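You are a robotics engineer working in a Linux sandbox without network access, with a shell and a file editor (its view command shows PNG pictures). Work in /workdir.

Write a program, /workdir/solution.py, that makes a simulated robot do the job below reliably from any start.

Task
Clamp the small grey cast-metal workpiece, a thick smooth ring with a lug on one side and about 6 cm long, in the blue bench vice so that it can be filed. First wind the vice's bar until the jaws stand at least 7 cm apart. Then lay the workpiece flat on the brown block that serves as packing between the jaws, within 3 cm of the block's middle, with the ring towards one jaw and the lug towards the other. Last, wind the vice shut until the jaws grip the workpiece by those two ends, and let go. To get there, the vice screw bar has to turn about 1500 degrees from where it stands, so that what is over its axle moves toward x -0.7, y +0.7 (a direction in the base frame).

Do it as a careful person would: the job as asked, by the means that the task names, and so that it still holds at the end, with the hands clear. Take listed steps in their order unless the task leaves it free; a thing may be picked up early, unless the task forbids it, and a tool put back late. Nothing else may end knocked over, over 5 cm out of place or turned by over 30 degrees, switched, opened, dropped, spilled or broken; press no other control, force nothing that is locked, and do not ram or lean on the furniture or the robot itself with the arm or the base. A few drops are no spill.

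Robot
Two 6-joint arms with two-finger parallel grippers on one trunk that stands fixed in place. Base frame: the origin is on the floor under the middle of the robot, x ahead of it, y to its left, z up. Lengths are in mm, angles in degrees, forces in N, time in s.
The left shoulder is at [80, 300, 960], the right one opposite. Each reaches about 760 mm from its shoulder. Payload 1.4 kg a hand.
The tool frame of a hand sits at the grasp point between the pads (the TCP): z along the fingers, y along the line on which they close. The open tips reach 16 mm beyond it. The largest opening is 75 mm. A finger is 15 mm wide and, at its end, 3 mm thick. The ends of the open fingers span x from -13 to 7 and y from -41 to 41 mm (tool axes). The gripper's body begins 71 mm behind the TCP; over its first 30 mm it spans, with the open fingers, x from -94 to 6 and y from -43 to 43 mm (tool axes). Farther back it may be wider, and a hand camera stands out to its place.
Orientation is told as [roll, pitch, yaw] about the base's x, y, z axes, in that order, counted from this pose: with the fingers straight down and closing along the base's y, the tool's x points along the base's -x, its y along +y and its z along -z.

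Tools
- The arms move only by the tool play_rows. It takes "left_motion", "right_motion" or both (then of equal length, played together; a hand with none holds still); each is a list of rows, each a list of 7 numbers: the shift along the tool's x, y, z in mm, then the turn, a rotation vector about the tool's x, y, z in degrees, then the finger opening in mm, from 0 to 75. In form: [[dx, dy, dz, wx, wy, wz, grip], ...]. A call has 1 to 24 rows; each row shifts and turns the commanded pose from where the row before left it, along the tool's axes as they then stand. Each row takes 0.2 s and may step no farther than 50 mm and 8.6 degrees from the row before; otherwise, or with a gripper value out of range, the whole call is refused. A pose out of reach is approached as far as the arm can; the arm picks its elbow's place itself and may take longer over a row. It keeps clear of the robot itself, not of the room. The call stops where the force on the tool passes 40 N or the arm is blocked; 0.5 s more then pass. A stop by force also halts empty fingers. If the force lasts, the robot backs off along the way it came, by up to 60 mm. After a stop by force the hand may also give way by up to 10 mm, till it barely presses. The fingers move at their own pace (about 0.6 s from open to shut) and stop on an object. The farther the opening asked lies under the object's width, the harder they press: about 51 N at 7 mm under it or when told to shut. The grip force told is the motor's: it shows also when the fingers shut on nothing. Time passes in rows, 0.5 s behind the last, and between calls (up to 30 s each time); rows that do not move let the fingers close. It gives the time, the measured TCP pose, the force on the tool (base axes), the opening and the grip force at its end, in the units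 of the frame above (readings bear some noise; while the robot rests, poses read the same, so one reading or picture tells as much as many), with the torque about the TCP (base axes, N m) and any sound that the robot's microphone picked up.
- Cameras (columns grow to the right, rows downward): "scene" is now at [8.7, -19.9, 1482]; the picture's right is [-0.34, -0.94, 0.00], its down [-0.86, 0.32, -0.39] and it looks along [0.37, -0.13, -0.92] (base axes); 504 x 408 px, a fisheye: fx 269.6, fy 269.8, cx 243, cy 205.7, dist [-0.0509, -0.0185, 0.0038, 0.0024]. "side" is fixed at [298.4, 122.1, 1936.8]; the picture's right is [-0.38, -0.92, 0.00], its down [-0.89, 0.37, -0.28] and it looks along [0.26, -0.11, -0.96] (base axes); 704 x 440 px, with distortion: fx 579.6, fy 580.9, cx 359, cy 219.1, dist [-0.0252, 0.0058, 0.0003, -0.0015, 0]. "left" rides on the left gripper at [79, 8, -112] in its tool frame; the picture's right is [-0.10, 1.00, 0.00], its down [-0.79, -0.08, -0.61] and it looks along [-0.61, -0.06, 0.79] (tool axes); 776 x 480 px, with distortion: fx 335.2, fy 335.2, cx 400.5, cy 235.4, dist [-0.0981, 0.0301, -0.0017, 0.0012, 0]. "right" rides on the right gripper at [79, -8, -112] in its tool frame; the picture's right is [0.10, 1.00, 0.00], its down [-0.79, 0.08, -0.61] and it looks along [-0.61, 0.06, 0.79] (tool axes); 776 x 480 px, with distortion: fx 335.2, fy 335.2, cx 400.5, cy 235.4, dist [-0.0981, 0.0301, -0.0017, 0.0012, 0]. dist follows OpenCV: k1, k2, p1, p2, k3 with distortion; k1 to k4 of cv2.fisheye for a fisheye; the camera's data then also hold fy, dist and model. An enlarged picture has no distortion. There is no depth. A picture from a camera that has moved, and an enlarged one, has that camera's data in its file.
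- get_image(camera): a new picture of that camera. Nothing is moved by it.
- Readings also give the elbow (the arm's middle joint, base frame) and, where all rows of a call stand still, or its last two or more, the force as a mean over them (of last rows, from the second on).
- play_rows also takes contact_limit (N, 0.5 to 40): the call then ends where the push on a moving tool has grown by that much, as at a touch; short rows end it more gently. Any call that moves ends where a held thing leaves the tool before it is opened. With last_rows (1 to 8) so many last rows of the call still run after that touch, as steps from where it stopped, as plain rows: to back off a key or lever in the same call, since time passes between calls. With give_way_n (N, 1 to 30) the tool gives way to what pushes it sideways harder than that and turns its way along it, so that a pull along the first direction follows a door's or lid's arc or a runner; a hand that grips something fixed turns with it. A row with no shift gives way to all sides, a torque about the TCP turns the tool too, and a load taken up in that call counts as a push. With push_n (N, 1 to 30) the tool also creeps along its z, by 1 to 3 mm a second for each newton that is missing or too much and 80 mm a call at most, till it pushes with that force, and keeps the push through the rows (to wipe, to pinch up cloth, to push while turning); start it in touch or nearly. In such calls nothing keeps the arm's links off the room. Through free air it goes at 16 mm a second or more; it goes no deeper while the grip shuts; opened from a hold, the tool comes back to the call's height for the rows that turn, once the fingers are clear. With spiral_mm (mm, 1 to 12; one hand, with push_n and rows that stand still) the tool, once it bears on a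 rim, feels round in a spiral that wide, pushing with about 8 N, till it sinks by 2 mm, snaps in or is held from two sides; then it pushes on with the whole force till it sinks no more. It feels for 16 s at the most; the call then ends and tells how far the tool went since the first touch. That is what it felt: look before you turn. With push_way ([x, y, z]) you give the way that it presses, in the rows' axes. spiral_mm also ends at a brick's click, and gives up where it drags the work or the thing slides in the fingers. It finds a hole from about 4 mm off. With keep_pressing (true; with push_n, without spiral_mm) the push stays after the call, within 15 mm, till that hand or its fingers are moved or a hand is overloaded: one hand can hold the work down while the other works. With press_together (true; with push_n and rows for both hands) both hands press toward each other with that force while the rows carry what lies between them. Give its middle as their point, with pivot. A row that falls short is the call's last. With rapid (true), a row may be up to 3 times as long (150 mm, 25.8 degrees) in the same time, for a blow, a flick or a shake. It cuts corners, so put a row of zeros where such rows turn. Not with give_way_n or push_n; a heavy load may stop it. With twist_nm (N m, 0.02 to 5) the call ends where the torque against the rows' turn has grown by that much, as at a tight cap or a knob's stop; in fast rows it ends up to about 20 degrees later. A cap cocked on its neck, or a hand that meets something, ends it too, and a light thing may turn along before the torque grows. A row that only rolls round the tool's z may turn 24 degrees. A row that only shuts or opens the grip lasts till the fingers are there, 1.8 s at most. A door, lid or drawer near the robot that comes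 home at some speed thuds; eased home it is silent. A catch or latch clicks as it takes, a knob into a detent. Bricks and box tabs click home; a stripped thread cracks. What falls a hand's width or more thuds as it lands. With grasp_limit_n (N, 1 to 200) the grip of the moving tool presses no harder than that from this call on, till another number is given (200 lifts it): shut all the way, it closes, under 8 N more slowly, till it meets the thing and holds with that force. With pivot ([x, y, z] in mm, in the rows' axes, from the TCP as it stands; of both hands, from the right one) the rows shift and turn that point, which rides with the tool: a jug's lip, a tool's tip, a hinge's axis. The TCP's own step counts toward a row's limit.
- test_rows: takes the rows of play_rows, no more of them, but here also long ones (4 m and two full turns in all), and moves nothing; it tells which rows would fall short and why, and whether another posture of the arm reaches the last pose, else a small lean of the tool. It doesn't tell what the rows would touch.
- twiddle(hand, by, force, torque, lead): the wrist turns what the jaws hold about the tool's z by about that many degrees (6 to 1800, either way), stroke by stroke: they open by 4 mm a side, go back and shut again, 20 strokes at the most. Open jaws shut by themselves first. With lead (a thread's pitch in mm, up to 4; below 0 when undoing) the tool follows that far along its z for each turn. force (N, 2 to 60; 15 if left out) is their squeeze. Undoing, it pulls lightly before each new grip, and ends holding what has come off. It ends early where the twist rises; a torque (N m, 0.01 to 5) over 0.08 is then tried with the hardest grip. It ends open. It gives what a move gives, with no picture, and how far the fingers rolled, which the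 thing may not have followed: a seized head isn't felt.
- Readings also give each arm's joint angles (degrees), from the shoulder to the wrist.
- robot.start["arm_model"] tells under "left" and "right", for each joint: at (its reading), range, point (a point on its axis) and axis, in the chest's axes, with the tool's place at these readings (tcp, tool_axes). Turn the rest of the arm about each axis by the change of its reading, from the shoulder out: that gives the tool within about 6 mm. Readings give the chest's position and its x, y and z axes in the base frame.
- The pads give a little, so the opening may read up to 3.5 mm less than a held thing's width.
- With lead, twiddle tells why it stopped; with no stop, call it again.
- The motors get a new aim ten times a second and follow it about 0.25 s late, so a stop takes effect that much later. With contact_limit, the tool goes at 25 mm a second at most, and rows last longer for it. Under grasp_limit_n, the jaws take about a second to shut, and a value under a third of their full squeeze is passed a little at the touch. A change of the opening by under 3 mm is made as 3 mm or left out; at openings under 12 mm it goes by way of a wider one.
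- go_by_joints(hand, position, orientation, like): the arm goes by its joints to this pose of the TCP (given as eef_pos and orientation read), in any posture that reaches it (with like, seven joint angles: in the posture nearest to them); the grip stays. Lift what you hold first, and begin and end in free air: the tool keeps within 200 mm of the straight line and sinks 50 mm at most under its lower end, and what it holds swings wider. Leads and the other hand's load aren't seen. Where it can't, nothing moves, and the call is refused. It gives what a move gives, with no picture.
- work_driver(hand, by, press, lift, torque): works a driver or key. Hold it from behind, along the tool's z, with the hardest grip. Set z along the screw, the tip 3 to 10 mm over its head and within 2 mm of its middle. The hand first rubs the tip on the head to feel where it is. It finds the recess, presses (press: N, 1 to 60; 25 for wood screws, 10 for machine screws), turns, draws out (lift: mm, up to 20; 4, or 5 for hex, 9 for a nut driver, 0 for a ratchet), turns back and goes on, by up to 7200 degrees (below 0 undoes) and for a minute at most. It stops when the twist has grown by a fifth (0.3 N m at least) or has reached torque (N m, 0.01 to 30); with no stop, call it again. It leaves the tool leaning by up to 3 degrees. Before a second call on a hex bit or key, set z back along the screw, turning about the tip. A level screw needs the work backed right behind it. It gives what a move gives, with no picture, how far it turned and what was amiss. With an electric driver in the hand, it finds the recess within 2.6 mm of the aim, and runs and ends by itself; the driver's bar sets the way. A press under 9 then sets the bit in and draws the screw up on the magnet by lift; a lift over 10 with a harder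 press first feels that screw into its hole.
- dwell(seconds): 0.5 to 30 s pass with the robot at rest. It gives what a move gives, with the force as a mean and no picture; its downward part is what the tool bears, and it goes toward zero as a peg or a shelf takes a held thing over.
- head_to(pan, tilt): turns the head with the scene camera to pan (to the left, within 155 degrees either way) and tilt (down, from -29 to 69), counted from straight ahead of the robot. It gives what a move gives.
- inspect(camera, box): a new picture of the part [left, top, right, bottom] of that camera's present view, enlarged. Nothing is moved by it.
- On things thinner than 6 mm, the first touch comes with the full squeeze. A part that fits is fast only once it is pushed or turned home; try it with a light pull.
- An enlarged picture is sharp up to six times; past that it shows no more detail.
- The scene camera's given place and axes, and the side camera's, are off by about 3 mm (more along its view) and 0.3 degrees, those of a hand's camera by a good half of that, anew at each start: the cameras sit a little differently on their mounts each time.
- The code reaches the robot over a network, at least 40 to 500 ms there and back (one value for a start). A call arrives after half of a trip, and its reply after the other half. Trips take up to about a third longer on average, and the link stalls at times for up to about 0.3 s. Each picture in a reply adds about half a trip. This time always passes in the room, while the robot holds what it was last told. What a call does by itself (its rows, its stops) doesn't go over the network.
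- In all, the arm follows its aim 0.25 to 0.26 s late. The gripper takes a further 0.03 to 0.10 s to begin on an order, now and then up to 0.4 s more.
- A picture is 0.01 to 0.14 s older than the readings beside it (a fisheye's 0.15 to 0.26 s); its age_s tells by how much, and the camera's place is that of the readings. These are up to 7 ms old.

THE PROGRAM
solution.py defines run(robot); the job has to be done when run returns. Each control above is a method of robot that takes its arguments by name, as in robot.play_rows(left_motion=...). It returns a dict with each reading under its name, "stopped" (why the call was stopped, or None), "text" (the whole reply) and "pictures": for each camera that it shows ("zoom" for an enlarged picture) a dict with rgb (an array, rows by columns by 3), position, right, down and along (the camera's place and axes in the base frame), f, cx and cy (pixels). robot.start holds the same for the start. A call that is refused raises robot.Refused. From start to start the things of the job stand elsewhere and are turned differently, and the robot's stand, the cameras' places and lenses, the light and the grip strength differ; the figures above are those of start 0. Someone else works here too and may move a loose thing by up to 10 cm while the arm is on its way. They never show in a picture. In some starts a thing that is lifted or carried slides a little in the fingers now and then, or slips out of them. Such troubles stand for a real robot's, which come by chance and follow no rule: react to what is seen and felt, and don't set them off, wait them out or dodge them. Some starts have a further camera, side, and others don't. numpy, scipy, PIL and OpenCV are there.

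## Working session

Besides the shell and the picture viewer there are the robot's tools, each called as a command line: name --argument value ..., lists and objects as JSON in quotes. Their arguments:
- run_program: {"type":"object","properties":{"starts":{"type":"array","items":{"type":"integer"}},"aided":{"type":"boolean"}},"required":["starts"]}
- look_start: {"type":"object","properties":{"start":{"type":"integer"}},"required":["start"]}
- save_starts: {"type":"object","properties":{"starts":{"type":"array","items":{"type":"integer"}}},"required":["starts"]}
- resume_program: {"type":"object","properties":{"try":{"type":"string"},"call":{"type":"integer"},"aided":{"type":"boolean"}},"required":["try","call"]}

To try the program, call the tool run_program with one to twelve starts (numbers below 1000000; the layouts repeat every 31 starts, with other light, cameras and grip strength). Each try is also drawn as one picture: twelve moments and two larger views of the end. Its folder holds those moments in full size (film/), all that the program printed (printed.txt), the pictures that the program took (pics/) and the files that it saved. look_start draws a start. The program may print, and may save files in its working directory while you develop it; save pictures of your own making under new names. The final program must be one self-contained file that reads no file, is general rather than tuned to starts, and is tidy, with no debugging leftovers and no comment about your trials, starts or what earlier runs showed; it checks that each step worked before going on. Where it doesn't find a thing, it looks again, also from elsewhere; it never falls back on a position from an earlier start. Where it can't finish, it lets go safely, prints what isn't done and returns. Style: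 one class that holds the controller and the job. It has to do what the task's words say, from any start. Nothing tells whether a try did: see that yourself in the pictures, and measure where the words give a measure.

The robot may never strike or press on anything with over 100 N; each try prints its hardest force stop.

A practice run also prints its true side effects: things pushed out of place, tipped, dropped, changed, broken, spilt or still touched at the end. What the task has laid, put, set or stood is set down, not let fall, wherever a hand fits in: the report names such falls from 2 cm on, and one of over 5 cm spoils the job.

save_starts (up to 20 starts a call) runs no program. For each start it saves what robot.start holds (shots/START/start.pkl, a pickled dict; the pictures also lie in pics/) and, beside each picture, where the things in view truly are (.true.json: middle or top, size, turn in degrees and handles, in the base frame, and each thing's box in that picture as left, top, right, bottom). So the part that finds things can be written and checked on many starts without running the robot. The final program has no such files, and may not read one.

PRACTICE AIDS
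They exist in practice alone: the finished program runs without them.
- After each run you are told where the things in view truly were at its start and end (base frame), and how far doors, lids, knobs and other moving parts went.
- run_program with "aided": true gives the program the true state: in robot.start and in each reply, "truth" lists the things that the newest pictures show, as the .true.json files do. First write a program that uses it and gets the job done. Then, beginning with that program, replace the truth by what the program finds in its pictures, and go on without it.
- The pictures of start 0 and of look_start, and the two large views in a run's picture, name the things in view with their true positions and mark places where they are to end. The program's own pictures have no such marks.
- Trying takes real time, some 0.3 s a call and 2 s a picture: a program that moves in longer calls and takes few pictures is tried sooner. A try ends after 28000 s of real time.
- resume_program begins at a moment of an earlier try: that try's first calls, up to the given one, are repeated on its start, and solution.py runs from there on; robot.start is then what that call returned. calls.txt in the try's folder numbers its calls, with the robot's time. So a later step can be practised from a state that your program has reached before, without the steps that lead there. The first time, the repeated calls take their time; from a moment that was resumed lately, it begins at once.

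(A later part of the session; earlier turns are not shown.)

```bash
cd /workdir; ls runs/027_start204; grep -v "push_bar\|sight_vice\|hand fit" runs/027_start204/trace.txt | cut -c1-260 | tail -120
```

```text
calls.txt
film
film.png
log.pkl
pics
printed.txt
solution.py
trace.txt
#12 t=16 find_vice: [644.6, -63.1, 864.6, 0. , 0. , -0.3], 52.4, 30.0
#12 t=16 plan_crank: left, [ 9.3, -3.4, -1.7], [ 3.4, 9.4, -0. ]
#20 t=29 approach: [-0. , 0.6, -1.1, -0.2, -0. , -0. ], push, [ 0.3, -0.1, 0. ], true, None
#60 t=94 measure_vice: 77.0, 75.0, [None, None]
#61 t=94 find_workpiece: [ 92.4, 200.7, -0. , 1.7, 0. ], true, None
#62 t=94 plan_move: 49.0, l [ 92.4 200.7 -0. ] az-8 t63 l4, l [-48.5 14. 92. ] az-10 t55 l14, 0.0
   track: ring 1.00 lug 0.08 [-0.4  1.1  0.3  0.   0.1  0.3]
#64 t=102 sight_workpiece: [ 92. , 201.5, 0.2, 2. , 0. ], true, None, [ -0.4, -0.5, 0.9, -3.3, -1.5, 4.7, -13.9, 3.6, 1.2]
#69 t=109 approach: [-0.6, -1.5, -0.4, 0.1, 0.2, -0.2], push, [ 1.6, -0.1, -1.7], true, None
#71 t=113 pick_up: 32.8, [ 94.3, 200.9, 29.2, 2.2, 2.3], true, None
#75 t=120 approach: [ 1.1, 0. , 1.3, 0. , -0.2, 0.1], push, [-1. , 0.4, -1. ], true, None
#78 t=123 approach: [ 0.1, 0.6, 7.7, -0.3, -0.4, 0.2], push, [ 1.1, -0.2, -0.3], true, None
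#80 t=128 put_down: [-48.4, 14.6, 92. , 0.2, 0. ], true, None
#82 t=130 find_workpiece: [-47.8, 15.9, 92. , 9.8, 0. ], true, None
#91 t=147 approach: [ 0.4, 0.2, -3.6, 0.3, 0.1, 0. ], push, [-1.2, 0.4, -0.2], true, None
#121 t=197 measure_vice: 60.5, 153.0, [None, None]
#129 t=210 approach: [-0.9, 0.8, -1.7, -0. , -0. , 0.1], push, [ 2.7, -0.5, -0.9], true, None
#151 t=243 measure_vice: 54.9, 15.0, [None, None]
#158 t=255 approach: [ 0.6, 0.2, 0. , -0.2, -0.1, 0.2], push, [ 0.7, -0.4, -0.4], true, None
#181 t=298 measure_vice: 76.8, 81.0, [None, None]
#182 t=298 find_workpiece: [-56.7, 11.1, 92. , 35.5, 0. ], true, None
#183 t=298 plan_move: inf, l [-56.7 11.1 92. ] az35 t10 l4, l [-48.4 0. 92. ] az0 t10 l4, 0.0
Trouble while laying the workpiece on the block: the workpiece or its place on the block is out of reach
#184 t=298 measure_vice: 76.8, 81.0, [None, None]
#185 t=298 find_workpiece: [-56.6, 11.1, 92. , 35.8, 0. ], true, None
#186 t=298 plan_move: inf, l [-56.6 11.1 92. ] az36 t10 l4, l [-48.4 0. 92. ] az0 t10 l4, 0.0
Trouble while laying the workpiece on the block: the workpiece or its place on the block is out of reach
#187 t=298 measure_vice: 77.0, 81.0, [None, None]
#188 t=298 find_workpiece: [-56.6, 11.1, 92. , 35.7, 0. ], true, None
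#189 t=298 plan_move: inf, l [-56.6 11.1 92. ] az36 t10 l4, l [-48.5 0. 92. ] az0 t10 l4, 0.0
Trouble while laying the workpiece on the block: the workpiece or its place on the block is out of reach
#190 t=298 measure_vice: 76.8, 81.0, [None, None]
#191 t=298 find_workpiece: [-56.6, 11.1, 92. , 35.8, 0. ], true, None
#192 t=298 plan_move: inf, l [-56.6 11.1 92. ] az36 t10 l4, l [-48.4 0. 92. ] az0 t10 l4, 0.0
Trouble while laying the workpiece on the block: the workpiece or its place on the block is out of reach
#193 t=298 measure_vice: 76.9, 81.0, [None, None]
#194 t=298 find_workpiece: [-56.7, 11.1, 92. , 35.6, 0. ], true, None
#195 t=298 plan_move: inf, l [-56.7 11.1 92. ] az36 t10 l4, l [-48.5 0. 92. ] az0 t10 l4, 0.0
Trouble while laying the workpiece on the block: the workpiece or its place on the block is out of reach
#196 t=298 measure_vice: 76.9, 81.0, [None, None]
#197 t=298 find_workpiece: [-56.7, 11.1, 92. , 35.7, 0. ], true, None
#198 t=298 plan_move: inf, l [-56.7 11.1 92. ] az36 t10 l4, l [-48.5 0. 92. ] az0 t10 l4, 0.0
Trouble while laying the workpiece on the block: the workpiece or its place on the block is out of reach
Not done: laying the workpiece on the block, and what comes after it.
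```

```bash
cd /workdir; wc -l dev/core.py dev/job.py; cat dev/job.py | head -520
```

```text
  739 dev/core.py
  789 dev/job.py
 1528 total


# --------------------------------------------------------------------------------------- job

class ViceJob:
    """The controller and the job."""

    def __init__(self, robot):
        self.robot = robot
        self.reading = robot.start
        chest = np.array(robot.start["chest position"])
        self.mount = {hand: chest + (60.0, -300.0 * MIRROR[hand], 0.0) for hand in HANDS}
        self.aim = {hand: self.read_joints(hand) for hand in HANDS}
        self.wish = dict(self.aim)
        self.adrift = set(HANDS)  # the arms whose commanded pose is known only roughly
        self.lag = {hand: np.zeros(6) for hand in HANDS}
        self.held = {hand: None for hand in HANDS}
        self.opening = {hand: OPEN for hand in HANDS}
        self.home = {hand: PARKED.copy() for hand in HANDS}
        # What the readings miss: an offset for each joint and a shift of the arm's mount.
        self.error = {hand: np.zeros(9) for hand in HANDS}
        self.doubt = {hand: variances(0.6, 0.9, 1.8, 3.5, 2, 3, 5, 5, 4.5) for hand in HANDS}
        self.sighted_at = {hand: PARKED for hand in HANDS}
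        self.scene = None
        self.vice = np.eye(4)
        self.scene_to_vice = np.eye(4)
        self.gap = 0.0
        self.bar = 0.0
        self.crank, self.finger, self.depth = None, 0.0, 0.0
        self.piece, self.taken_from = None, None
        self.laid, self.clamped = False, False
        self.clutter, self.stages = None, []

    # ---------------------------------------------------------------------------- the arms

    def read_joints(self, hand):
        angles = np.array(self.reading[hand + "_joint angles"])[[0, 1, 3, 4, 5, 6]] - (0, 0, 0, 0, 90, 0)
        return angles * (MIRROR[hand], 1, 1, 1, MIRROR[hand], MIRROR[hand])

    def joints(self, hand):
        return self.read_joints(hand) + self.error[hand][:6]

    def target(self, hand):
        """The true joints at which the arm was last told to be."""
        return self.wish[hand] + self.error[hand][:6]

    def mount_pose(self, hand):
        return inverse(self.vice) @ shift(self.mount[hand] + self.error[hand][6:])

    def tool(self, hand, joints=None):
        return self.mount_pose(hand) @ forward(self.joints(hand) if joints is None else joints)

    def solve(self, hand, poses):
        return backward(inverse(self.mount_pose(hand)) @ poses)

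    def softness(self, hand, joints):
        """The degrees that each joint gives for each newton of push along each of the vice's axes."""
        nudged = self.tool(hand, joints[..., None, :] + np.degrees(1e-4) * np.eye(6))[..., :3, 3]
        levers = (nudged - self.tool(hand, joints)[..., None, :3, 3]) / 1e-4 / 1000.0
        return np.degrees(levers / STIFFNESS[:, None])

    def push(self, hand):
        """The force that the tool exerts, as the joints' giving tells it."""
        giving = self.aim[hand] - self.read_joints(hand)
        return np.linalg.lstsq(self.softness(hand, self.joints(hand)), giving, rcond=None)[0]

    def room_in_joints(self, hand, joints):
        return np.minimum(joint_room(joints), joint_room(joints - self.error[hand][:6]) + 2.0)

    def move(self, hand, path, speed=40.0, opening=None, rest=0):
        """Go through these true joint postures at no more than speed mm a row."""
        if opening is not None:
            self.opening[hand] = float(opening)
        wishes = np.atleast_2d(path) - self.error[hand][:6]
        aims = np.clip(backward(displaced(forward(wishes), self.lag[hand])), JOINT_LOW, JOINT_HIGH)
        aims = self.paced(np.vstack([self.aim[hand], aims]), speed)
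        self.wish[hand] = wishes[-1]
        aims = np.vstack([aims] + [aims[-1]] * rest)
        poses = forward(aims)
        steps = six_of(inverse(poses[:-1]) @ poses[1:])
        for first in range(0, len(steps), 24):
            rows = [[*step.tolist(), self.opening[hand]] for step in steps[first:first + 24]]
            self.reading = self.robot.play_rows(**{hand + "_motion": rows})
            self.aim[hand] = aims[first + len(rows)]
            short = re.search(r"row (\d+): ([^;]*); short by", self.reading["text"])
            if self.reading["stopped"] or short:
                self.aim[hand] = self.wish[hand] = self.read_joints(hand)
                self.lag[hand] = np.zeros(6)
                self.adrift.add(hand)
                raise RuntimeError(self.reading["stopped"] or short[2])

    @staticmethod
    def paced(postures, speed):
        """The same path in even steps, each of which fits into one row."""
        fine = np.vstack([postures[:1]] + [np.linspace(start, end, int(np.abs(end - start).max()) + 2)[1:]
                                           for start, end in zip(postures, postures[1:])])
        poses = forward(fine)
        steps = six_of(inverse(poses[:-1]) @ poses[1:])
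        effort = np.max([np.linalg.norm(steps[:, :3], axis=1) / speed, np.linalg.norm(steps[:, 3:], axis=1) / 8.0,
                         np.abs(np.diff(fine, axis=0)).max(1) / 8.0], axis=0)
        spent = np.concatenate([[0.0], np.cumsum(effort + 1e-9)])
        marks = np.linspace(0.0, spent[-1], int(spent[-1]) + 2)
        return np.stack([np.interp(marks, spent, joint) for joint in fine.T], axis=1)

    def slide(self, hand, pose, speed=15.0):
        """Take the tool straight to this pose in the vice frame."""
        self.move(hand, self.solve(hand, straight(self.tool(hand, self.target(hand)), pose)), speed)

    def approach(self, hand, pose, parts=(0.45, 0.75), tolerance=2.0, tries=4):
        """Slide to this pose in stages, leading the soft arm by as much as it last trailed; gives the miss in mm."""
        start, goal = self.tool(hand), self.tool(hand, self.solve(hand, pose))
        for number, part in enumerate([*parts] + [1.0] * tries):
            self.lag[hand] = difference(forward(self.aim[hand]), forward(self.read_joints(hand)))
            self.wish[hand] = self.read_joints(hand)
            self.slide(hand, displaced(start, part * difference(pose, start)), 9.0)
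            miss = np.linalg.norm(difference(goal, self.tool(hand)) * (1, 1, 1, 2, 2, 2))
            if number >= len(parts) and miss < tolerance or number > len(parts) and miss > BLOCKED:
                break
        return miss

    def raised(self, hand, poses, height):
        """These poses swung up by the shoulder alone, which is never out of reach."""
        joints = self.solve(hand, poses)
        angle = np.degrees(height / np.linalg.norm(forward(joints)[..., :3, 3], axis=-1))
        return self.tool(hand, joints - np.multiply.outer(angle, np.eye(6)[1]))

    def set_opening(self, hand, opening):
        self.move(hand, self.target(hand), opening=opening, rest=1)

    def surroundings(self, hand):
        """All that a travelling hand keeps away from, with room for low things on the bench and tall ones beside it."""
        swept = cylinder(BAR_HALF + 3, -6, 6, count=12)[:, ::-1] + hub_at(self.gap)
        blocks = [corners((BENCH_EDGE, 900), (-190, 1500), (-900, 25)), swept,
                  corners((60, 900), (-1000, -190), (-900, 135)), corners((330, 900), (-1000, 1500), (0, 320))]
        return vice_pieces(self.gap) + [solid(points, "wood", "room") for points in blocks] + self.robot_parts(hand)

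    def trunk(self):
        height = self.mount["left"][2]
        blocks = [corners((-120, 166), (-380, 380), (0, height - 100)), corners((-120, 10), (-60, 60), (0, height + 600))]
        return placed([solid(points, "steel", "robot") for points in blocks], inverse(self.vice))

    def robot_parts(self, hand):
        """The trunk, and a box round the other arm."""
        middles, radii = self.body_balls(OTHER[hand], self.joints(OTHER[hand]), self.opening[OTHER[hand]])
        along_arm = self.mount_pose(OTHER[hand]) @ frame(turn_about(2, self.joints(OTHER[hand])[0]))
        middles, radii = apply(inverse(along_arm), middles), radii[:, None] + 15.0
        box = corners(*zip((middles - radii).min(0), (middles + radii).max(0)))
        return self.trunk() + [solid(apply(along_arm, box), "steel", "robot")]

    def body_balls(self, hand, joints, opening):
        """Middles in the vice frame and radii of balls that make up the hand and the forearm."""
        balls = hand_balls(hand, opening)
        if self.held[hand] is not None:
            load = np.c_[apply(self.held[hand], WORKPIECE_BALLS[:, :3]), WORKPIECE_BALLS[:, 3]]
            balls = np.vstack([hand_balls(hand, 2 * RING_RADIUS), load])
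        elbow, wrist, _ = arm_points(joints)
        arm = np.stack([elbow + part * (wrist - elbow) for part in (0.0, 0.25, 0.5, 0.75, 1.0)], axis=-2)
        middles = np.concatenate([apply(forward(joints), balls[:, :3]), arm], axis=-2)
        return apply(self.mount_pose(hand), middles), np.concatenate([balls[:, 3], np.full(5, 42.0)])

    def clearance(self, hand, joints, opening, pieces):
        middles, radii = self.body_balls(hand, joints, opening)
        return (np.minimum(distance_to(pieces, middles), self.from_clutter(middles)) - radii).min(-1)

    def from_clutter(self, points):
        """The distance of each point from the loose things on the bench."""
        if self.clutter is None:
            return np.full(points.shape[:-1], 1e3)
        corner, step, distances = self.clutter
        cells = np.clip(((points[..., :2] - corner) / step).round().astype(int), 0, len(distances) - 1)
        aside, above = distances[cells[..., 1], cells[..., 0]], points[..., 2] - CLUTTER_HEIGHT
        return np.where(aside > 0, np.hypot(aside, np.maximum(above, 0.0)), above)

    def route(self, hand, goal):
        """The shortest clear way through the joints to this posture, over raised and folded postures if need be."""
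        pieces, opening = self.surroundings(hand), self.opening[hand]
        stops = [self.target(hand), goal]
        for end in stops[:2]:
            stops += [end - (0, up, 0, 0, 0, 0) for up in (8, 20, 35)] + [np.append(end[0], PARKED[1:])]
            stops += [self.solve(hand, self.tool(hand, end) @ shift((0.0, 0.0, -back))) for back in (40, 90)]
            raised = [shift(up * UP) @ self.tool(hand, end) for up in (50, 110)]
            stops += [self.solve(hand, pose @ shift((0.0, 0.0, -back))) for pose in raised for back in (0, 40)]
        stops = stops[:2] + [stop for stop in stops[2:] if joint_room(stop) > 0]
        ends = np.array(stops[:2])
        room_at_ends = self.clearance(hand, ends, opening, pieces)

        def crowding(leg):
            from_ends = np.linalg.norm(forward(leg)[:, None, :3, 3] - forward(ends)[:, :3, 3], axis=2)
            needed = np.minimum((room_at_ends - 3.0 + 0.15 * from_ends).min(1), 30.0)
            return max((needed - self.clearance(hand, leg, opening, pieces)).max(), 0.0)

        queue, done = [(0.0, True, [0])], set()
        while True:
            cost, checked, way = heapq.heappop(queue)
            if way[-1] in done:
                continue
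            if not checked:
                penalty = 100.0 * crowding(np.linspace(stops[way[-2]], stops[way[-1]], 24))
                heapq.heappush(queue, (cost + penalty, True, way))
            elif way[-1] == 1:
                if cost > 2000.0:
                    raise RuntimeError(f"the {hand} arm has no clear way")
                return np.array([stops[stop] for stop in way[1:]])
            else:
                done.add(way[-1])
                for stop in set(range(len(stops))) - done:
                    length = np.abs(stops[stop] - stops[way[-1]]).max() + 3.0
                    heapq.heappush(queue, (cost + length, False, way + [stop]))

    def travel(self, hand, goal, speed=45.0):
        """Go to this posture by a clear way."""
        way = self.route(hand, goal)
        self.lag[hand] = np.zeros(6)
        self.move(hand, way, speed)

    def park(self, hand):
        self.travel(hand, self.home[hand])
        if hand in self.adrift:
            self.anchor(hand)

    def anchor(self, hand):
        """Rows are only steps, so command the present aim outright to make it exact again."""
        pose = shift(self.mount[hand]) @ forward(self.aim[hand])
        angles = Rotation.from_matrix(pose[:3, :3] @ turn_about(1, 180.0)).as_euler("xyz", degrees=True)
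        self.reading = self.robot.go_by_joints(hand=hand, position=pose[:3, 3].tolist(), orientation=angles.tolist(),
                                               like=list(self.reading[hand + "_joint angles"]))
        self.adrift.discard(hand)

    def fold_arms(self):
        """From the start: shut the fingers, draw back, then go up and out of the scene camera's way."""
        for hand in HANDS:
            start, self.home[hand][0] = self.tool(hand), self.joints(hand)[0]
            outward = (start[:3, 3] - self.mount[hand]) * (1.0, 1.0, 0.0)
            back = -unit(outward) * np.clip(np.linalg.norm(outward) - 230.0, 0.0, 70.0)
            poses = np.array([shift(back + 10.0 * UP) @ start, shift(back + 110.0 * UP) @ start])
            self.set_opening(hand, 0.0)
            self.move(hand, np.vstack([self.solve(hand, poses), self.home[hand]]))
            self.anchor(hand)

    # ------------------------------------------------------------------------------- looking

    def turn_head(self, pan, tilt):
        self.reading = self.robot.head_to(pan=float(pan), tilt=float(np.clip(tilt, 0.0, 68.0)))
        self.scene = view_of(self.robot.get_image(camera="scene")["pictures"]["scene"])

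    def enlarge(self, pixel, half):
        """An enlarged view about this pixel of the scene camera, with the arms marked as hiding what is behind them."""
        size = np.array(self.scene["hidden"].shape[::-1])
        pixel = np.clip(pixel, half, size - half - 1)
        box = [int(value) for value in (*(pixel - half), *(pixel + half))]
        view = view_of(self.robot.inspect(camera="scene", box=box)["pictures"]["zoom"])
        back = inverse(camera_pose(view)) @ self.vice
        for hand in HANDS:
            middles, radii = self.body_balls(hand, self.joints(hand), self.opening[hand])
            hulls = [apply(self.tool(hand), hull) for hull in hand_hulls(self.opening[hand])]
            hulls += [middle + radius * np.vstack([circle(1.0, 8), np.eye(3), -np.eye(3)])
                      for middle, radius in zip(middles, radii) if radius > 0]
            hide(view, [apply(back, hull) for hull in hulls], 0.008)
        return view

    def look_at(self, point, half):
        """An enlarged view of what lies within half mm of this point, and the camera's pose in the vice frame."""
        local = apply(inverse(self.scene_to_vice @ camera_pose(self.scene)), [point])[0]
        pixels = np.clip(self.scene["f"] * half / np.linalg.norm(local), len(self.scene["hidden"][0]) / 12, 150)
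        view = self.enlarge(project(self.scene, local), pixels)
        return view, self.scene_to_vice @ camera_pose(view)

    def adopt_vice(self, view, camera, gap):
        self.scene_to_vice, self.gap = camera @ inverse(camera_pose(view)), gap
< truncated lines 273-285 >
...ight), np.degrees(np.arcsin(-unit(sight)[2])))
                    self.clear_the_view()
                    view, camera = self.look_at((0.0, 0.0, 65.0), 150.0)
                    fits = [fit_vice(view, camera, gap + wider, None, True) for wider in (-5.0, 0.0, 5.0)]
                    camera, gap, found = max(fits, key=lambda fit: fit[2])
                    if found > 0.62:
                        self.adopt_vice(view, camera, gap)
                        self.bar = find_bar(view, camera, gap)[0]
                        return
        raise RuntimeError("the vice was not found")

    def swing_clear(self, hand, points, margin):
        """Swing this parked arm outward till it keeps the margin from the hull of these points."""
        homes = self.home[hand] + np.outer(np.arange(0, 81, 10), (-MIRROR[hand], 0, 0, 0, 0, 0))
        homes = homes[np.abs(homes[:, 0]) <= max(80, abs(homes[0, 0]))]
        free = np.minimum(self.clearance(hand, homes, AJAR, [solid(points, "wood", "room")]), margin)
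        if free.argmax() > 0:
            self.home[hand] = homes[free.argmax()]
            self.park(hand)

    def clear_the_view(self):
        """Have the parked arms hide neither the vice nor the bench beside it."""
        eye = apply(inverse(self.vice), [self.scene["position"]])
        cone = np.vstack([eye, corners((0, 350), (-100, 400), (0,)), corners((-170,), (-90, 90), (-30, 130))])
        for hand in HANDS:
            self.swing_clear(hand, cone, 10.0)

    def measure_vice(self):
        """Look at the jaws' opening and the bar's angle again."""
        view, camera = self.look_at((-15.0, 0.0, 65.0), 150.0)
        fits = [fit_vice(view, camera, gap, None, False) for gap in np.arange(35.0, 84.0, 3.0)]
        camera, gap, found = max(fits, key=lambda fit: fit[2])
        if found < 0.5:
            raise RuntimeError("the vice's opening could not be measured")
        self.gap, self.bar = gap, find_bar(view, camera, gap)[0]

    def hand_view(self, hand):
        """A picture of the hand's camera with the fingers marked, and the camera's pose in the tool frame."""
        view = view_of(self.robot.get_image(camera=hand)["pictures"][hand])
        rotation = Rotation.from_euler("xyz", self.reading[hand + "_orientation"], degrees=True).as_matrix()
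        on_tool = inverse(frame(rotation @ turn_about(1, 180.0), self.reading[hand + "_eef_pos"])) @ camera_pose(view)
        hide(view, [apply(inverse(on_tool), hull) for hull in hand_hulls(self.reading[hand + "_finger_gap"])], 0.03)
        return view, on_tool

    def camera_model(self, hand, on_tool):
        """The hand camera's pose in the vice frame, and how it moves with each of the arm's errors."""
        def pose(error):
            mount = inverse(self.vice) @ shift(self.mount[hand] + error[6:])
            return mount @ forward(self.read_joints(hand) + error[:6]) @ on_tool
        camera = pose(self.error[hand])
        slope = [six_of(inverse(camera) @ pose(self.error[hand] + 0.01 * axis)) / 0.01 for axis in np.eye(9)]
        return camera, np.array(slope).T

    def correct_errors(self, hand, slope, miss, information, looseness):
        """Kalman step on the arm's errors, given a measured miss, the information on it and the landmark's own doubt."""
        information = np.linalg.solve(np.eye(6) + information @ looseness, information)
        self.doubt[hand] = np.linalg.inv(np.linalg.inv(self.doubt[hand]) + slope.T @ information @ slope)
        self.error[hand] = self.error[hand] + self.doubt[hand] @ slope.T @ information @ miss

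    def sight_vice(self, hand):
        """Take a picture with the hand's camera and learn from the vice in it where the hand truly is."""
        view, on_tool = self.hand_view(hand)
        moved = min(np.linalg.norm(self.read_joints(hand) - self.sighted_at[hand]) / 60.0, 1.0)
        self.doubt[hand] = self.doubt[hand] + moved * variances(0.15, 0.3, 0.5, 1.2, 0.8, 0.6, 1.5, 1.5, 1.5)
        self.sighted_at[hand] = self.read_joints(hand)
        camera, slope = self.camera_model(hand, on_tool)
        masked = dict(view, hidden=view["hidden"].copy())
        if self.held[hand] is not None:
            hide(masked, [apply(inverse(on_tool) @ self.held[hand], WORKPIECE_POINTS)], 0.03)
        seen, information, found = fit_hand_camera(masked, camera, slope @ self.doubt[hand] @ slope.T, self.fixtures())
        if found > 0.55:
            self.correct_errors(hand, slope, six_of(inverse(camera) @ seen), information,
                                variances(0.5, 0.5, 0.5, 0.1, 0.1, 0.1))
        return view, on_tool

    def fixtures(self):
        return vice_pieces(self.gap, self.bar) + BENCH

    def sight_workpiece(self, hand):
        """Where the workpiece lies as this hand sees it; it serves as a landmark for the arm's errors, too."""
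        view, on_tool = self.sight_vice(hand)
        camera, slope = self.camera_model(hand, on_tool)
        slope = -lever_matrix(inverse(self.piece) @ camera) @ slope
        looseness = variances(2.5, 2.5, 1.0, 0.3, 0.3, 1.5)
        spread = slope @ self.doubt[hand] @ slope.T + looseness
        reach = min(3.0 * np.sqrt(spread[:3, :3].trace() / 3) + 4.0, 36.0)
        seen = track_workpiece(view, camera, self.piece, reach, spread, self.fixtures())
        if seen.ring < 0.6:
            raise RuntimeError("the workpiece is not where it was seen")
        self.correct_errors(hand, slope, six_of(inverse(self.piece) @ seen.pose), seen.information, looseness)
        pose = self.tool(hand) @ on_tool @ inverse(camera) @ seen.pose
        middle = apply(pose, [UP * RING_HEIGHT / 2])[0]
        return flat_pose(*middle - UP * RING_HEIGHT / 2, heading(pose[:3, 0]))

    def peek(self, place):
        """A hand camera's view of this place with the camera's pose in the vice frame, or None if no hand gets there."""
        azimuths, tilts = np.meshgrid(AZIMUTHS, TILTS)
        poses = pinch_pose(place, azimuths, tilts, 0.0)
        poses = shift(2.0 * drawn_back(poses)) @ poses
        costs = np.array([self.pose_costs(hand, poses, 0.0) + tilts / 5.0 for hand in HANDS])
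        if np.isinf(costs.min()):
            return None
        side, *cell = np.unravel_index(costs.argmin(), costs.shape)
        hand = HANDS[side]
        self.travel(hand, self.solve(hand, poses[tuple(cell)]))
        view, on_tool = self.sight_vice(hand)
        camera = self.tool(hand) @ on_tool
        self.park(hand)
        return view, camera

    def find_workpiece(self):
        """Look for the workpiece where it last was, then all over the bench and on the block, then with the hands."""
        places = [np.array([x, y, 0.0]) for x in (90.0, 280.0) for y in (-130.0, 180.0, 370.0, 560.0)]
        places.append(np.array([-self.gap / 2, 0.0, BLOCK_TOP]))
        last = np.array([60.0, 120.0, 0.0]) if self.piece is None else self.piece[:3, 3]
        places.sort(key=lambda place: np.linalg.norm(place - last))
        for close, place in itertools.product((False, True), places):
            look = self.peek(place) if close else self.look_at(place + 10.0 * UP, 125.0)
            seen = self.spot_workpiece(*look, place) if look else None
            if seen and seen.ring > 0.65 and seen.lug > 0.33:
                self.piece = seen.pose
                return
        raise RuntimeError("the workpiece was not found")

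    def spot_workpiece(self, view, camera, place):
        candidates = ring_candidates(view, camera, place, 55.0 if place[2] else 150.0, place[2], 3)
        return best_of([search_workpiece(view, camera, ring, self.fixtures()) for ring in candidates], shift(place))

    def survey_bench(self):
        """Map the other loose things, which differ from the wood in tint, and choose free places to set the workpiece on."""
        middle, half, step = np.array([130.0, 200.0]), 380.0, 2.0
        view, camera = self.look_at((*middle, 0.0), 300.0)
        back = inverse(camera)
        hide(view, [apply(back, piece["points"]) for piece in vice_pieces(self.gap, self.bar)], 0.008)
        open_to_view = top_view(view, camera, middle, half, step, 8.0)[2]
        hide(view, [apply(back @ self.piece, WORKPIECE_POINTS)], 0.005)
        layers, points, visible = top_view(view, camera, middle, half, step, 8.0)
        on_bench = distance_to(BENCH, points - 40.0 * UP) < -6.0
        tint = cv2.GaussianBlur(layers[..., 0], (0, 0), 1.0)
        tint -= np.median(tint[visible & on_bench])
        taken = ((tint > 0.028) | (tint < -0.055)) & visible & on_bench
        taken = cv2.morphologyEx(taken.astype(np.uint8), cv2.MORPH_OPEN, np.ones((3, 3), np.uint8))
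        self.clutter = (middle - half, step, step * cv2.distanceTransform(1 - taken, cv2.DIST_L2, 5))
        free = (open_to_view & on_bench & (taken == 0)).astype(np.uint8)
        room = np.minimum(step * cv2.distanceTransform(free, cv2.DIST_L2, 5), distance_to(vice_pieces(self.gap), points))
        reach = np.min([np.linalg.norm(points - self.mount_pose(hand)[:3, 3], axis=-1) for hand in HANDS], axis=0)
        badness = np.maximum(reach, 560.0) + 0.3 * np.linalg.norm(points, axis=-1) + np.maximum(62.0 - room, 0.0)
        badness[room < 28.0] = np.inf
        self.stages = []
        while len(self.stages) < 16 and np.isfinite(badness.min()):
            self.stages.append(points.reshape(-1, 3)[badness.argmin()] * (1.0, 1.0, 0.0))
            badness[np.linalg.norm(points - self.stages[-1], axis=-1) < 24.0] = np.inf

    # ------------------------------------------------------------------------------- winding

    def crank_poses(self, rotation, angles, gaps, back=0.0):
        """Tool poses with the shut fingertips through the bar's plane, at these angles about the screw."""
        angles, gaps = np.broadcast_arrays(np.atleast_1d(angles), gaps)
        spot = hub_at(0.0) + np.outer(gaps + back - self.depth, (-1.0, 0.0, 0.0)) + CRANK_RADIUS * spoke(angles)
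        return frame(rotation, spot - rotation @ CRANK_POINT)

    def plan_crank(self):
        """The hand, and its fixed turn in the vice frame, that goes round the screw with the most room."""
        angles, gaps = corners(np.arange(0, 360, 30), (48.0, 80.0)).T
        trunk, best = self.trunk(), (0.0, None, None)
        for hand, azimuth, tilt, roll in itertools.product(HANDS, range(-30, 31, 10), range(60, 101, 10), range(-90, 91, 15)):
            rotation = hand_turn(azimuth, tilt, roll)
            poses = self.crank_poses(rotation, angles, gaps)
            joints = self.solve(hand, np.vstack([poses, self.crank_poses(rotation, angles, gaps, CRANK_STANDOFF)]))
            score = min(joint_room(joints).min() / 12.0, joint_room(joints - (0, 0, 15, 0, 0, 0)).min() / 5.0,
                        (90.0 - np.abs(joints[:, 4]).max()) / 25.0, 1.2)
            if score > best[0]:
                middles, radii = self.body_balls(hand, joints[:len(poses)], 0.0)
                shank = np.linalg.norm(middles[0] - apply(poses[0], [CRANK_POINT]), axis=1) > 42.0
                before_bar = hub_at(0.0)[0] - gaps[:, None] - middles[..., 0] - radii
                room = min((distance_to(vice_pieces(0.0)[len(FIXED_HALF):], middles + np.outer(gaps, (1, 0, 0))[:, None])
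                            - radii).min(), (distance_to(BENCH, middles) - radii).min(), before_bar[:, shank].min(),
                           self.clearance(hand, joints, 0.0, trunk).min())
                score = min(score, room / 10.0) + (rotation[0] @ FINGER_AXIS - 1.0)
                if score > best[0]:
                    best = (score, hand, rotation)
        if best[1] is None:
            raise RuntimeError("neither hand can go round the vice's screw")
        return best[1:]

    def reach_for_bar(self):
        """Put the shut fingertips through the bar's plane, midway between its two arms."""
        hand, rotation = self.crank
        in_view = np.degrees(np.arctan2(*rotation[1:, 0]))
        self.finger = in_view + wrap(self.bar + 90.0 - in_view, 180.0)
        self.bar = self.finger + 90.0
        self.set_opening(hand, 0.0)
        for angle in sorted((in_view - 50.0, in_view + 50.0), key=lambda angle: -abs(angle - self.finger)):
            self.travel(hand, self.solve(hand, self.crank_poses(rotation, angle, self.gap, CRANK_STANDOFF)[0]))
            self.sight_vice(hand)
        stand = self.crank_poses(rotation, self.finger, self.gap, CRANK_STANDOFF)[0]
        self.approach(hand, stand, (), 3.0)
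        self.slide(hand, self.crank_poses(rotation, self.finger, self.gap)[0])

    def bar_and_gap(self, finger):
        """Where the bar and the jaw stand once the fingertips have come round to this angle."""
        bar = np.clip(self.bar, finger + CRANK_LEAD, finger + 180.0 - CRANK_LEAD)
        return bar, self.gap + (bar - self.bar) / DEGREES_PER_MM

    def push_bar(self, by, twist):
        """Take the fingertips round the screw, leaning on the bar with this twist (N m); gives the twist felt."""
        hand, rotation = self.crank
        angles = self.finger + np.linspace(0.0, by, int(abs(by) / 5) + 2)[1:]
        joints = self.solve(hand, self.crank_poses(rotation, angles, self.bar_and_gap(angles)[1]))
        force = 1000.0 / CRANK_RADIUS * (twist * spoke(angles + 90.0) + 0.6 * abs(twist) * (spoke(angles) + (1, 0, 0)))
        self.lag[hand] = np.zeros(6)
        self.move(hand, joints + np.einsum("njk,nk->nj", self.softness(hand, joints), force), 22.0)
        spot = apply(self.tool(hand), [CRANK_POINT])[0] - hub_at(self.gap)
        self.finger = angles[-1] + wrap(np.degrees(np.arctan2(spot[1], spot[2])) - angles[-1])
        self.bar, self.gap = self.bar_and_gap(self.finger)
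        return np.cross(self.push(hand), spot)[0] / 1000.0

    def wind(self, by):
        """Turn the bar by this much or till it won't go on, and measure the vice again; tells whether it was blocked."""
        hand, rotation = self.crank
        self.reach_for_bar()
        sense, goal, twist, blocked = np.sign(by), self.bar + by, 0.0, False
        for stroke in range(int(abs(by) / 25) + 10):
            gently = stroke in (1, 2) or (sense < 0 and self.gap < GRIPPED + 4.0)
            step = min(32.0 if gently else 100.0, sense * (goal - self.bar)) if stroke else 90.0 - CRANK_LEAD
            if blocked or step < 6.0:
                break
            before = self.finger
            felt = sense * self.push_bar(sense * step, sense * twist)
            short = step - sense * (self.finger - before)
            hard = twist == MOST_TWIST or np.linalg.norm(self.reading[hand + "_ft_force"]) > 25.0
            blocked = short > 55.0 or (hard and short > 0.7 * step)
            twist = np.clip(twist + 0.5 * (felt - twist), 0.0, MOST_TWIST)
        self.push_bar(0.0, 0.0)
        self.push_bar(0.5 * (self.bar - 90.0 - self.finger), 0.0)
        self.slide(hand, self.crank_poses(rotation, self.finger, self.gap, CRANK_STANDOFF)[0])
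        self.park(hand)
        expected = self.gap
        self.measure_vice()
```

```bash
cd /workdir; sed -n 520,790p dev/job.py
```

```text
        self.measure_vice()
        if blocked and abs(self.gap - GRIPPED) > 3.0:
            self.depth = max(self.depth - 3.0, -9.0)
        elif sense * (expected - self.gap) > 2.5:
            self.depth = min(self.depth + 3.0, 9.0)
        return blocked

    def open_vice(self):
        """Wind the jaws well apart and leave the bar level, out of the hands' way."""
        by = (WIDE - self.gap) * DEGREES_PER_MM
        self.wind(by - wrap(self.bar + by - 90.0, 180.0))

    def shut_vice(self):
        """Wind the jaws onto the workpiece; it is clamped once a fresh push no longer turns the bar."""
        gap, bar = self.gap, self.bar
        blocked = self.wind((GRIPPED - 6.0 - gap) * DEGREES_PER_MM)
        still = abs(self.gap - gap) < 1.0 and abs(wrap(self.bar - bar, 180.0)) < 15.0
        self.clamped = blocked and still and abs(self.gap - GRIPPED) < 3.0
        self.laid = self.gap > GRIPPED - 3.0

    # ------------------------------------------------------------- planning the workpiece's moves

    def pose_costs(self, hand, poses, opening):
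        """For each tool pose, how tight it is for the joints, the reach and the things about; endless if it won't do."""
        joints = self.solve(hand, poses)
        costs, possible = np.full(joints.shape[:-1], np.inf), self.room_in_joints(hand, joints) > 0.1
        joints = joints[possible]
        slack = (UPPER_ARM + FOREARM) * (1.0 - np.cos(np.radians(joints[:, 2] - ELBOW_STRAIGHT) / 2))
        room = joint_room(joints + (0, 0, 1, 0, 0, 0) * np.maximum(90.0 - joints[:, 2:3], 0.0))
        clear = self.clearance(hand, joints, opening, self.fixtures() + self.robot_parts(hand))
        tightness = 8.0 * np.exp(-slack / 7.0) + 8.0 * np.exp(-room / 5.0) + 20.0 * np.exp(-np.maximum(clear, 0) / 3.0)
        costs[possible] = np.where(clear > 2.5, tightness, np.inf)
        return costs

    def station_table(self, place, offset=0.0, lifts=LIFTS):
        """For each hand, azimuth and tilt: the cost of pinching the ring at this place, and the fingertips' lift."""
        azimuths, tilts = np.meshgrid(AZIMUTHS + offset, TILTS, indexing="ij")
        costs = np.full((len(lifts), len(HANDS), *tilts.shape), np.inf)
        parts = np.array([0.2, 0.5, 1.0])[:, None]
        for (level, lift), (side, hand) in itertools.product(enumerate(lifts), enumerate(HANDS)):
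            poses = pinch_pose(place, azimuths, tilts, lift)
            cost = self.pose_costs(hand, poses, AJAR) + (lift / 4.5) ** 2.5 + np.abs(tilts - 30.0) / 25.0
            cells = np.isfinite(cost)
            poses = poses[cells]
            cost[cells] += 0.4 * self.pose_costs(hand, shift(parts[..., None] * drawn_back(poses)) @ poses, AJAR).max(0)
            cost[cells] += 0.4 * self.pose_costs(hand, self.raised(hand, poses, parts * CARRY), 36.0).max(0)
            costs[level, side] = cost
        return costs.min(0), np.array(lifts)[costs.argmin(0)]

    def lying_costs(self, place):
        """For each yaw, how tightly the workpiece would lie at this place."""
        points = apply(frame(turn_about(2, AZIMUTHS), place + 7.0 * UP), WORKPIECE_POINTS)
        walls = [piece for piece in vice_pieces(self.gap) if piece["part"] != "block"]
        room = np.minimum(distance_to(walls, points), self.from_clutter(points)).min(1)
        brink = 0.0 if place[2] else 0.2 * max(BENCH_EDGE + 70.0 - place[0], 0.0)
        return np.where(room > 4.5, brink + 10.0 * np.exp(-np.maximum(room, 0) / 4.0), np.inf)

    def plan_move(self):
        """The first pick and put of the cheapest series that leaves the workpiece along the screw on the block.

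        Also gives that series' cost, and the cost onward from each free place on the bench at the present yaw.
        """
        offset = (LUG_END + EAR_END) / 2
        on_block = [(np.array([-self.gap / 2 - sense * offset, y, BLOCK_TOP]), (1 - sense) * len(AZIMUTHS) // 4)
                    for y in (0.0, 14.0, -14.0) for sense in (1, -1)]
        places = [place for place, _ in on_block] + self.stages
        picks = [self.station_table(place) for place in places]
        puts = [self.station_table(place, lifts=(*LIFTS, HIGH_LIFT)) for place, _ in on_block] + picks[len(on_block):]
        yaw = heading(self.piece[:3, 0])
        here = self.station_table(self.piece[:3, 3], yaw)
        # Axes: place, hand, the workpiece's yaw, the hand's azimuth from that yaw, tilt.
        steps = np.arange(len(AZIMUTHS))
        taking, leaving = (np.array([table[0] for table in tables])[:, :, (steps[:, None] + steps) % len(steps)]
                           for tables in (picks, puts))
        skew = np.abs(wrap(AZIMUTHS, 180.0))[:, None]
        pinching = 10.0 + np.where(skew < 51.0, np.maximum(skew - 25.0, 0.0) ** 2 / 90.0, np.inf)
        tipping = np.abs(TILTS[:, None] - TILTS)
        tipping = np.where(tipping < 14.0, 0.25 * tipping, np.inf)
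        lying = np.array([self.lying_costs(place) for place in places])
        onward = np.full(lying.shape, np.inf)
        for number, (place, goal) in enumerate(on_block):
            onward[number, goal] = 0.1 * abs(place[1]) + 1.5 * (goal > 0)
        for _ in range(5):
            putting = leaving + (lying + onward)[:, None, :, None, None]
            carrying = pinching + (putting.min((0, 2))[..., None, :] + tipping).min(-1)
            onward = np.minimum(onward, (taking + carrying[:, None]).min((1, 3, 4)))
        totals = here[0] + carrying
        side, turned, lean = first = np.unravel_index(totals.argmin(), totals.shape)
        choices = putting[:, side, :, turned] + tipping[lean]
        number, laid, put_lean = np.unravel_index(choices.argmin(), choices.shape)
        second = (side, (laid + turned) % len(steps), put_lean)
        pick = Station(HANDS[side], self.piece[:3, 3], yaw + AZIMUTHS[turned], TILTS[lean], here[1][first])
        put = Station(HANDS[side], places[number], AZIMUTHS[second[1]], TILTS[put_lean], puts[number][1][second])
        alike = np.minimum(lying + onward, HOPELESS)[len(on_block):, np.abs(wrap(AZIMUTHS - yaw)) < 20.0]
        return pick, put, AZIMUTHS[laid], totals.min(), alike.mean(1)

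    def plan_drag(self, stage_costs):
        """Hand, hooking pose and way for drawing the ring to a place from which it is easily pinched."""
        place, best = self.piece[:3, 3], (np.inf,)
        hand = min(HANDS, key=lambda hand: np.linalg.norm(place - self.mount_pose(hand)[:3, 3]))
        outward = heading(place - self.mount_pose(hand)[:3, 3])
        aside, tilts, rolls, shorts = corners(range(-40, 41, 4), range(30, 73, 2), range(-75, 76, 15), HOOK_SHORTS).T
        poses, slopes = hook_pose(place, outward + aside, tilts, rolls, shorts)
        costs = 0.3 * self.pose_costs(hand, poses, 0.0) - 4.0 * np.sqrt(np.clip(slopes, 0.0, 45.0))
        costs += np.abs(aside) / 20.0 + 1.5 * shorts
        sides = [np.where(side, costs, np.inf) for side in (rolls > 0, rolls <= 0)]
        hooks = [hook for side in sides for hook in np.argsort(side)[:20] if np.isfinite(side[hook])]
        for hook, (stage, onward) in itertools.product(hooks, zip(self.stages, stage_costs)):
            way = np.linspace(0.0, 1.0, 12)[:, None] * (stage - place) * (1, 1, 0)
            balls = apply(self.piece, WORKPIECE_BALLS[:, :3]) + way[:, None]
            room = np.minimum(distance_to(vice_pieces(self.gap), balls), self.from_clutter(balls)) - WORKPIECE_BALLS[:, 3]
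            passing = self.clearance(hand, self.solve(hand, shift(way) @ poses[hook]), 0.0, [])
            free = (room > np.minimum(room[0], 5.0) - 1.0).all(1) & (passing > min(passing[0], 11.0) - 1.0)
            way = way[np.cumprod(free & np.isfinite(self.pose_costs(hand, shift(way) @ poses[hook], 0.0))) > 0]
            askew = wrap(heading(place - stage) - outward - aside[hook]) / (20.0 + slopes[hook])
            cost = costs[hook] + onward + 0.5 * np.linalg.norm(stage - place - way[-1]) + 5.0 * askew**2
            if onward < HOPELESS and np.linalg.norm(way[-1]) > 20.0 and cost < best[0]:
                best = (cost, hand, poses[hook], way)
        if np.isinf(best[0]) or place[2] > RING_HEIGHT:
            raise RuntimeError("the workpiece or its place on the block is out of reach")
        return best[1:]

    # ------------------------------------------------------------------------ moving the workpiece

    def drag(self, hand, pose, way):
        """Set the shut fingertips into the ring's hole, lean on its rim and draw it along the bench."""
        self.set_opening(hand, 0.0)
        self.travel(hand, self.solve(hand, shift(40.0 * UP - 70.0 * unit(pose[:3, 2] * (1, 1, 0))) @ pose))
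        place = self.piece[:3, 3]
        for look in range(4):
            seen = self.sight_workpiece(hand)[:3, 3]
            pose, place = shift(seen - place) @ pose, seen
            over = self.raised(hand, pose, 24.0)
            if look == 3 or np.linalg.norm(difference(over, self.tool(hand))[:2]) < 3.0:
                break
            self.approach(hand, over, () if look else (0.45, 0.75), 3.0, 2)
        joints = self.solve(hand, shift(way) @ pose)
        press = self.softness(hand, joints) @ UP * -HOOK_PRESS
        self.move(hand, joints[0], 5.0)
        self.lag[hand][2] -= np.clip(difference(self.tool(hand), pose)[2], 0.0, 15.0)
        self.move(hand, joints[0] + press[0], 5.0, rest=2)
        self.move(hand, joints + press, 7.0)
        self.move(hand, joints[-1], 9.0)
        self.lag[hand] = np.zeros(6)
        self.slide(hand, self.raised(hand, self.tool(hand), CARRY), 9.0)
        self.piece = shift(way[-1]) @ self.piece

    def pick_up(self, station):
        hand = station.hand
        pose = pinch_pose(*station[1:])
        self.opening[hand] = AJAR
        self.travel(hand, self.solve(hand, shift(drawn_back(pose)) @ pose))
        seen = self.sight_workpiece(hand)
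        if np.linalg.norm(seen[:3, 3] - self.piece[:3, 3]) > 12.0:
            raise RuntimeError("the workpiece has been moved")
        pose = pinch_pose(seen[:3, 3], *station[2:])
        if self.approach(hand, pose) > BLOCKED:
            raise RuntimeError("the fingers did not get round the ring")
        held = inverse(self.tool(hand)) @ seen
        self.set_opening(hand, 0.0)
        if not 28.0 < self.reading[hand + "_finger_gap"] < 42.0:
            self.set_opening(hand, AJAR)
            raise RuntimeError("the fingers did not shut on the ring")
        self.held[hand] = shift((0.0, -held[1, 3], 0.0)) @ held
        self.taken_from = (station, heading(seen[:3, 0]))
        self.lag[hand] = np.zeros(6)
        self.slide(hand, self.raised(hand, pose, CARRY), 9.0)

    def setting_pose(self, station, yaw):
        """The tool's pose that sets the workpiece, as it sits in the fingers, on the station's place at this yaw."""
        pose, held = pinch_pose(*station[1:]), self.held[station.hand]
        pose = frame(turn_about(2, yaw - heading((pose @ held)[:3, 0]))) @ pose
        ring = apply(pose @ held, [UP * RING_HEIGHT / 2])[0]
        lowest = min(apply(pose @ held, WORKPIECE_POINTS)[:, 2].min() - 0.6,
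                     apply(pose, [TIP_CORNER])[0, 2] - station.lift + 1.0)
        return shift(station.place - (*ring[:2], lowest)) @ pose

    def put_down(self, station, yaw):
        hand, pose = station.hand, self.setting_pose(station, yaw)
        self.travel(hand, self.solve(hand, self.raised(hand, pose, CARRY)), 25.0)
        self.sight_vice(hand)
        if self.reading[hand + "_finger_gap"] < 20.0:
            raise RuntimeError("the workpiece has slipped out of the fingers")
        self.approach(hand, self.raised(hand, pose, 0.85 * CARRY), (), 3.0, 3)
        if self.approach(hand, pose, (0.35, 0.65), tries=1) > 16.0 and station is not self.taken_from[0]:
            self.slide(hand, self.raised(hand, pose, CARRY))
            raise RuntimeError("the workpiece did not go down onto its place")
        laid = self.tool(hand) @ self.held[hand]
        self.held[hand] = None
        self.set_opening(hand, AJAR)
        self.piece = flat_pose(*apply(laid, [UP * RING_HEIGHT / 2])[0, :2], station.place[2], heading(laid[:3, 0]))
        self.slide(hand, shift(drawn_back(pose)) @ pose, 9.0)

    def is_laid(self, askew):
        """Whether the workpiece lies on the block, near its middle and within this angle of the screw."""
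        middle = apply(self.piece, [((LUG_END + EAR_END) / 2, 0.0, 0.0)])[0]
        off = middle - (BLOCK_FROM_JAW - self.gap, 0.0, BLOCK_TOP)
        return np.linalg.norm(off) < 27.0 and abs(off[2]) < 6.0 and abs(wrap(heading(self.piece[:3, 0]), 180.0)) < askew

    def move_workpiece(self):
        """Bring the workpiece one move nearer to lying on the block."""
        self.find_workpiece()
        self.laid = self.is_laid(10.0)
        if not self.laid:
            self.survey_bench()
            pick, put, yaw, cost, stage_costs = self.plan_move()
            if cost > 40.0 and self.is_laid(18.0):
                self.laid = True
            elif np.isfinite(cost):
                self.pick_up(pick)
                self.put_down(put, yaw)
            else:
                self.drag(*self.plan_drag(stage_costs))

    # ----------------------------------------------------------------------------- the whole job

    def withdraw(self):
        """Set down what a hand still holds, and bring both arms back to rest."""
        for hand in HANDS:
            if self.held[hand] is not None and self.reading[hand + "_finger_gap"] > 20.0:
                self.put_down(*self.taken_from)
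            self.held[hand] = None
            if np.abs(self.target(hand) - self.home[hand]).max() > 10.0:
                if self.clearance(hand, self.joints(hand), self.opening[hand], self.fixtures()) < 12.0:
                    self.slide(hand, shift(drawn_back(self.tool(hand))) @ self.tool(hand), 9.0)
                self.park(hand)

    def next_step(self):
        """What has to be done next, as words and as a method."""
        if self.crank is None:
            return "finding the vice", self.get_ready
        if self.laid:
            return "winding the vice shut", self.shut_vice
        if self.gap < WIDE - 3.0:
            return "winding the vice open", self.open_vice
        return "laying the workpiece on the block", self.move_workpiece

    def get_ready(self):
        self.find_vice()
        hand, rotation = self.plan_crank()
        postures = self.solve(hand, self.crank_poses(rotation, AZIMUTHS, WIDE, CRANK_STANDOFF))
        self.swing_clear(OTHER[hand], self.body_balls(hand, postures, 0.0)[0].reshape(-1, 3), 150.0)
        self.crank = hand, rotation

    def attempt(self, words, step):
        try:
            step()
        except (RuntimeError, self.robot.Refused) as trouble:
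            print(f"Trouble while {words}: {trouble}")
            return False
        return True

    def run(self):
        self.attempt("folding the arms", self.fold_arms)
        failures = 0
        for _ in range(MOST_STEPS):
            failures = 0 if self.attempt(*self.next_step()) else failures + 1
            at_rest = any(self.attempt("drawing the hands back", self.withdraw) for _ in range(4))
            if self.clamped or not at_rest or failures == MOST_FAILURES:
                break
            if self.crank and failures:
                self.attempt("looking at the vice", self.measure_vice)
        if not self.clamped:
            print(f"Not done: {self.next_step()[0]}, and what comes after it.")
        else:
            print("The workpiece is clamped in the vice." if at_rest else "Not done: taking the hands away.")


def run(robot):
    ViceJob(robot).run()
```

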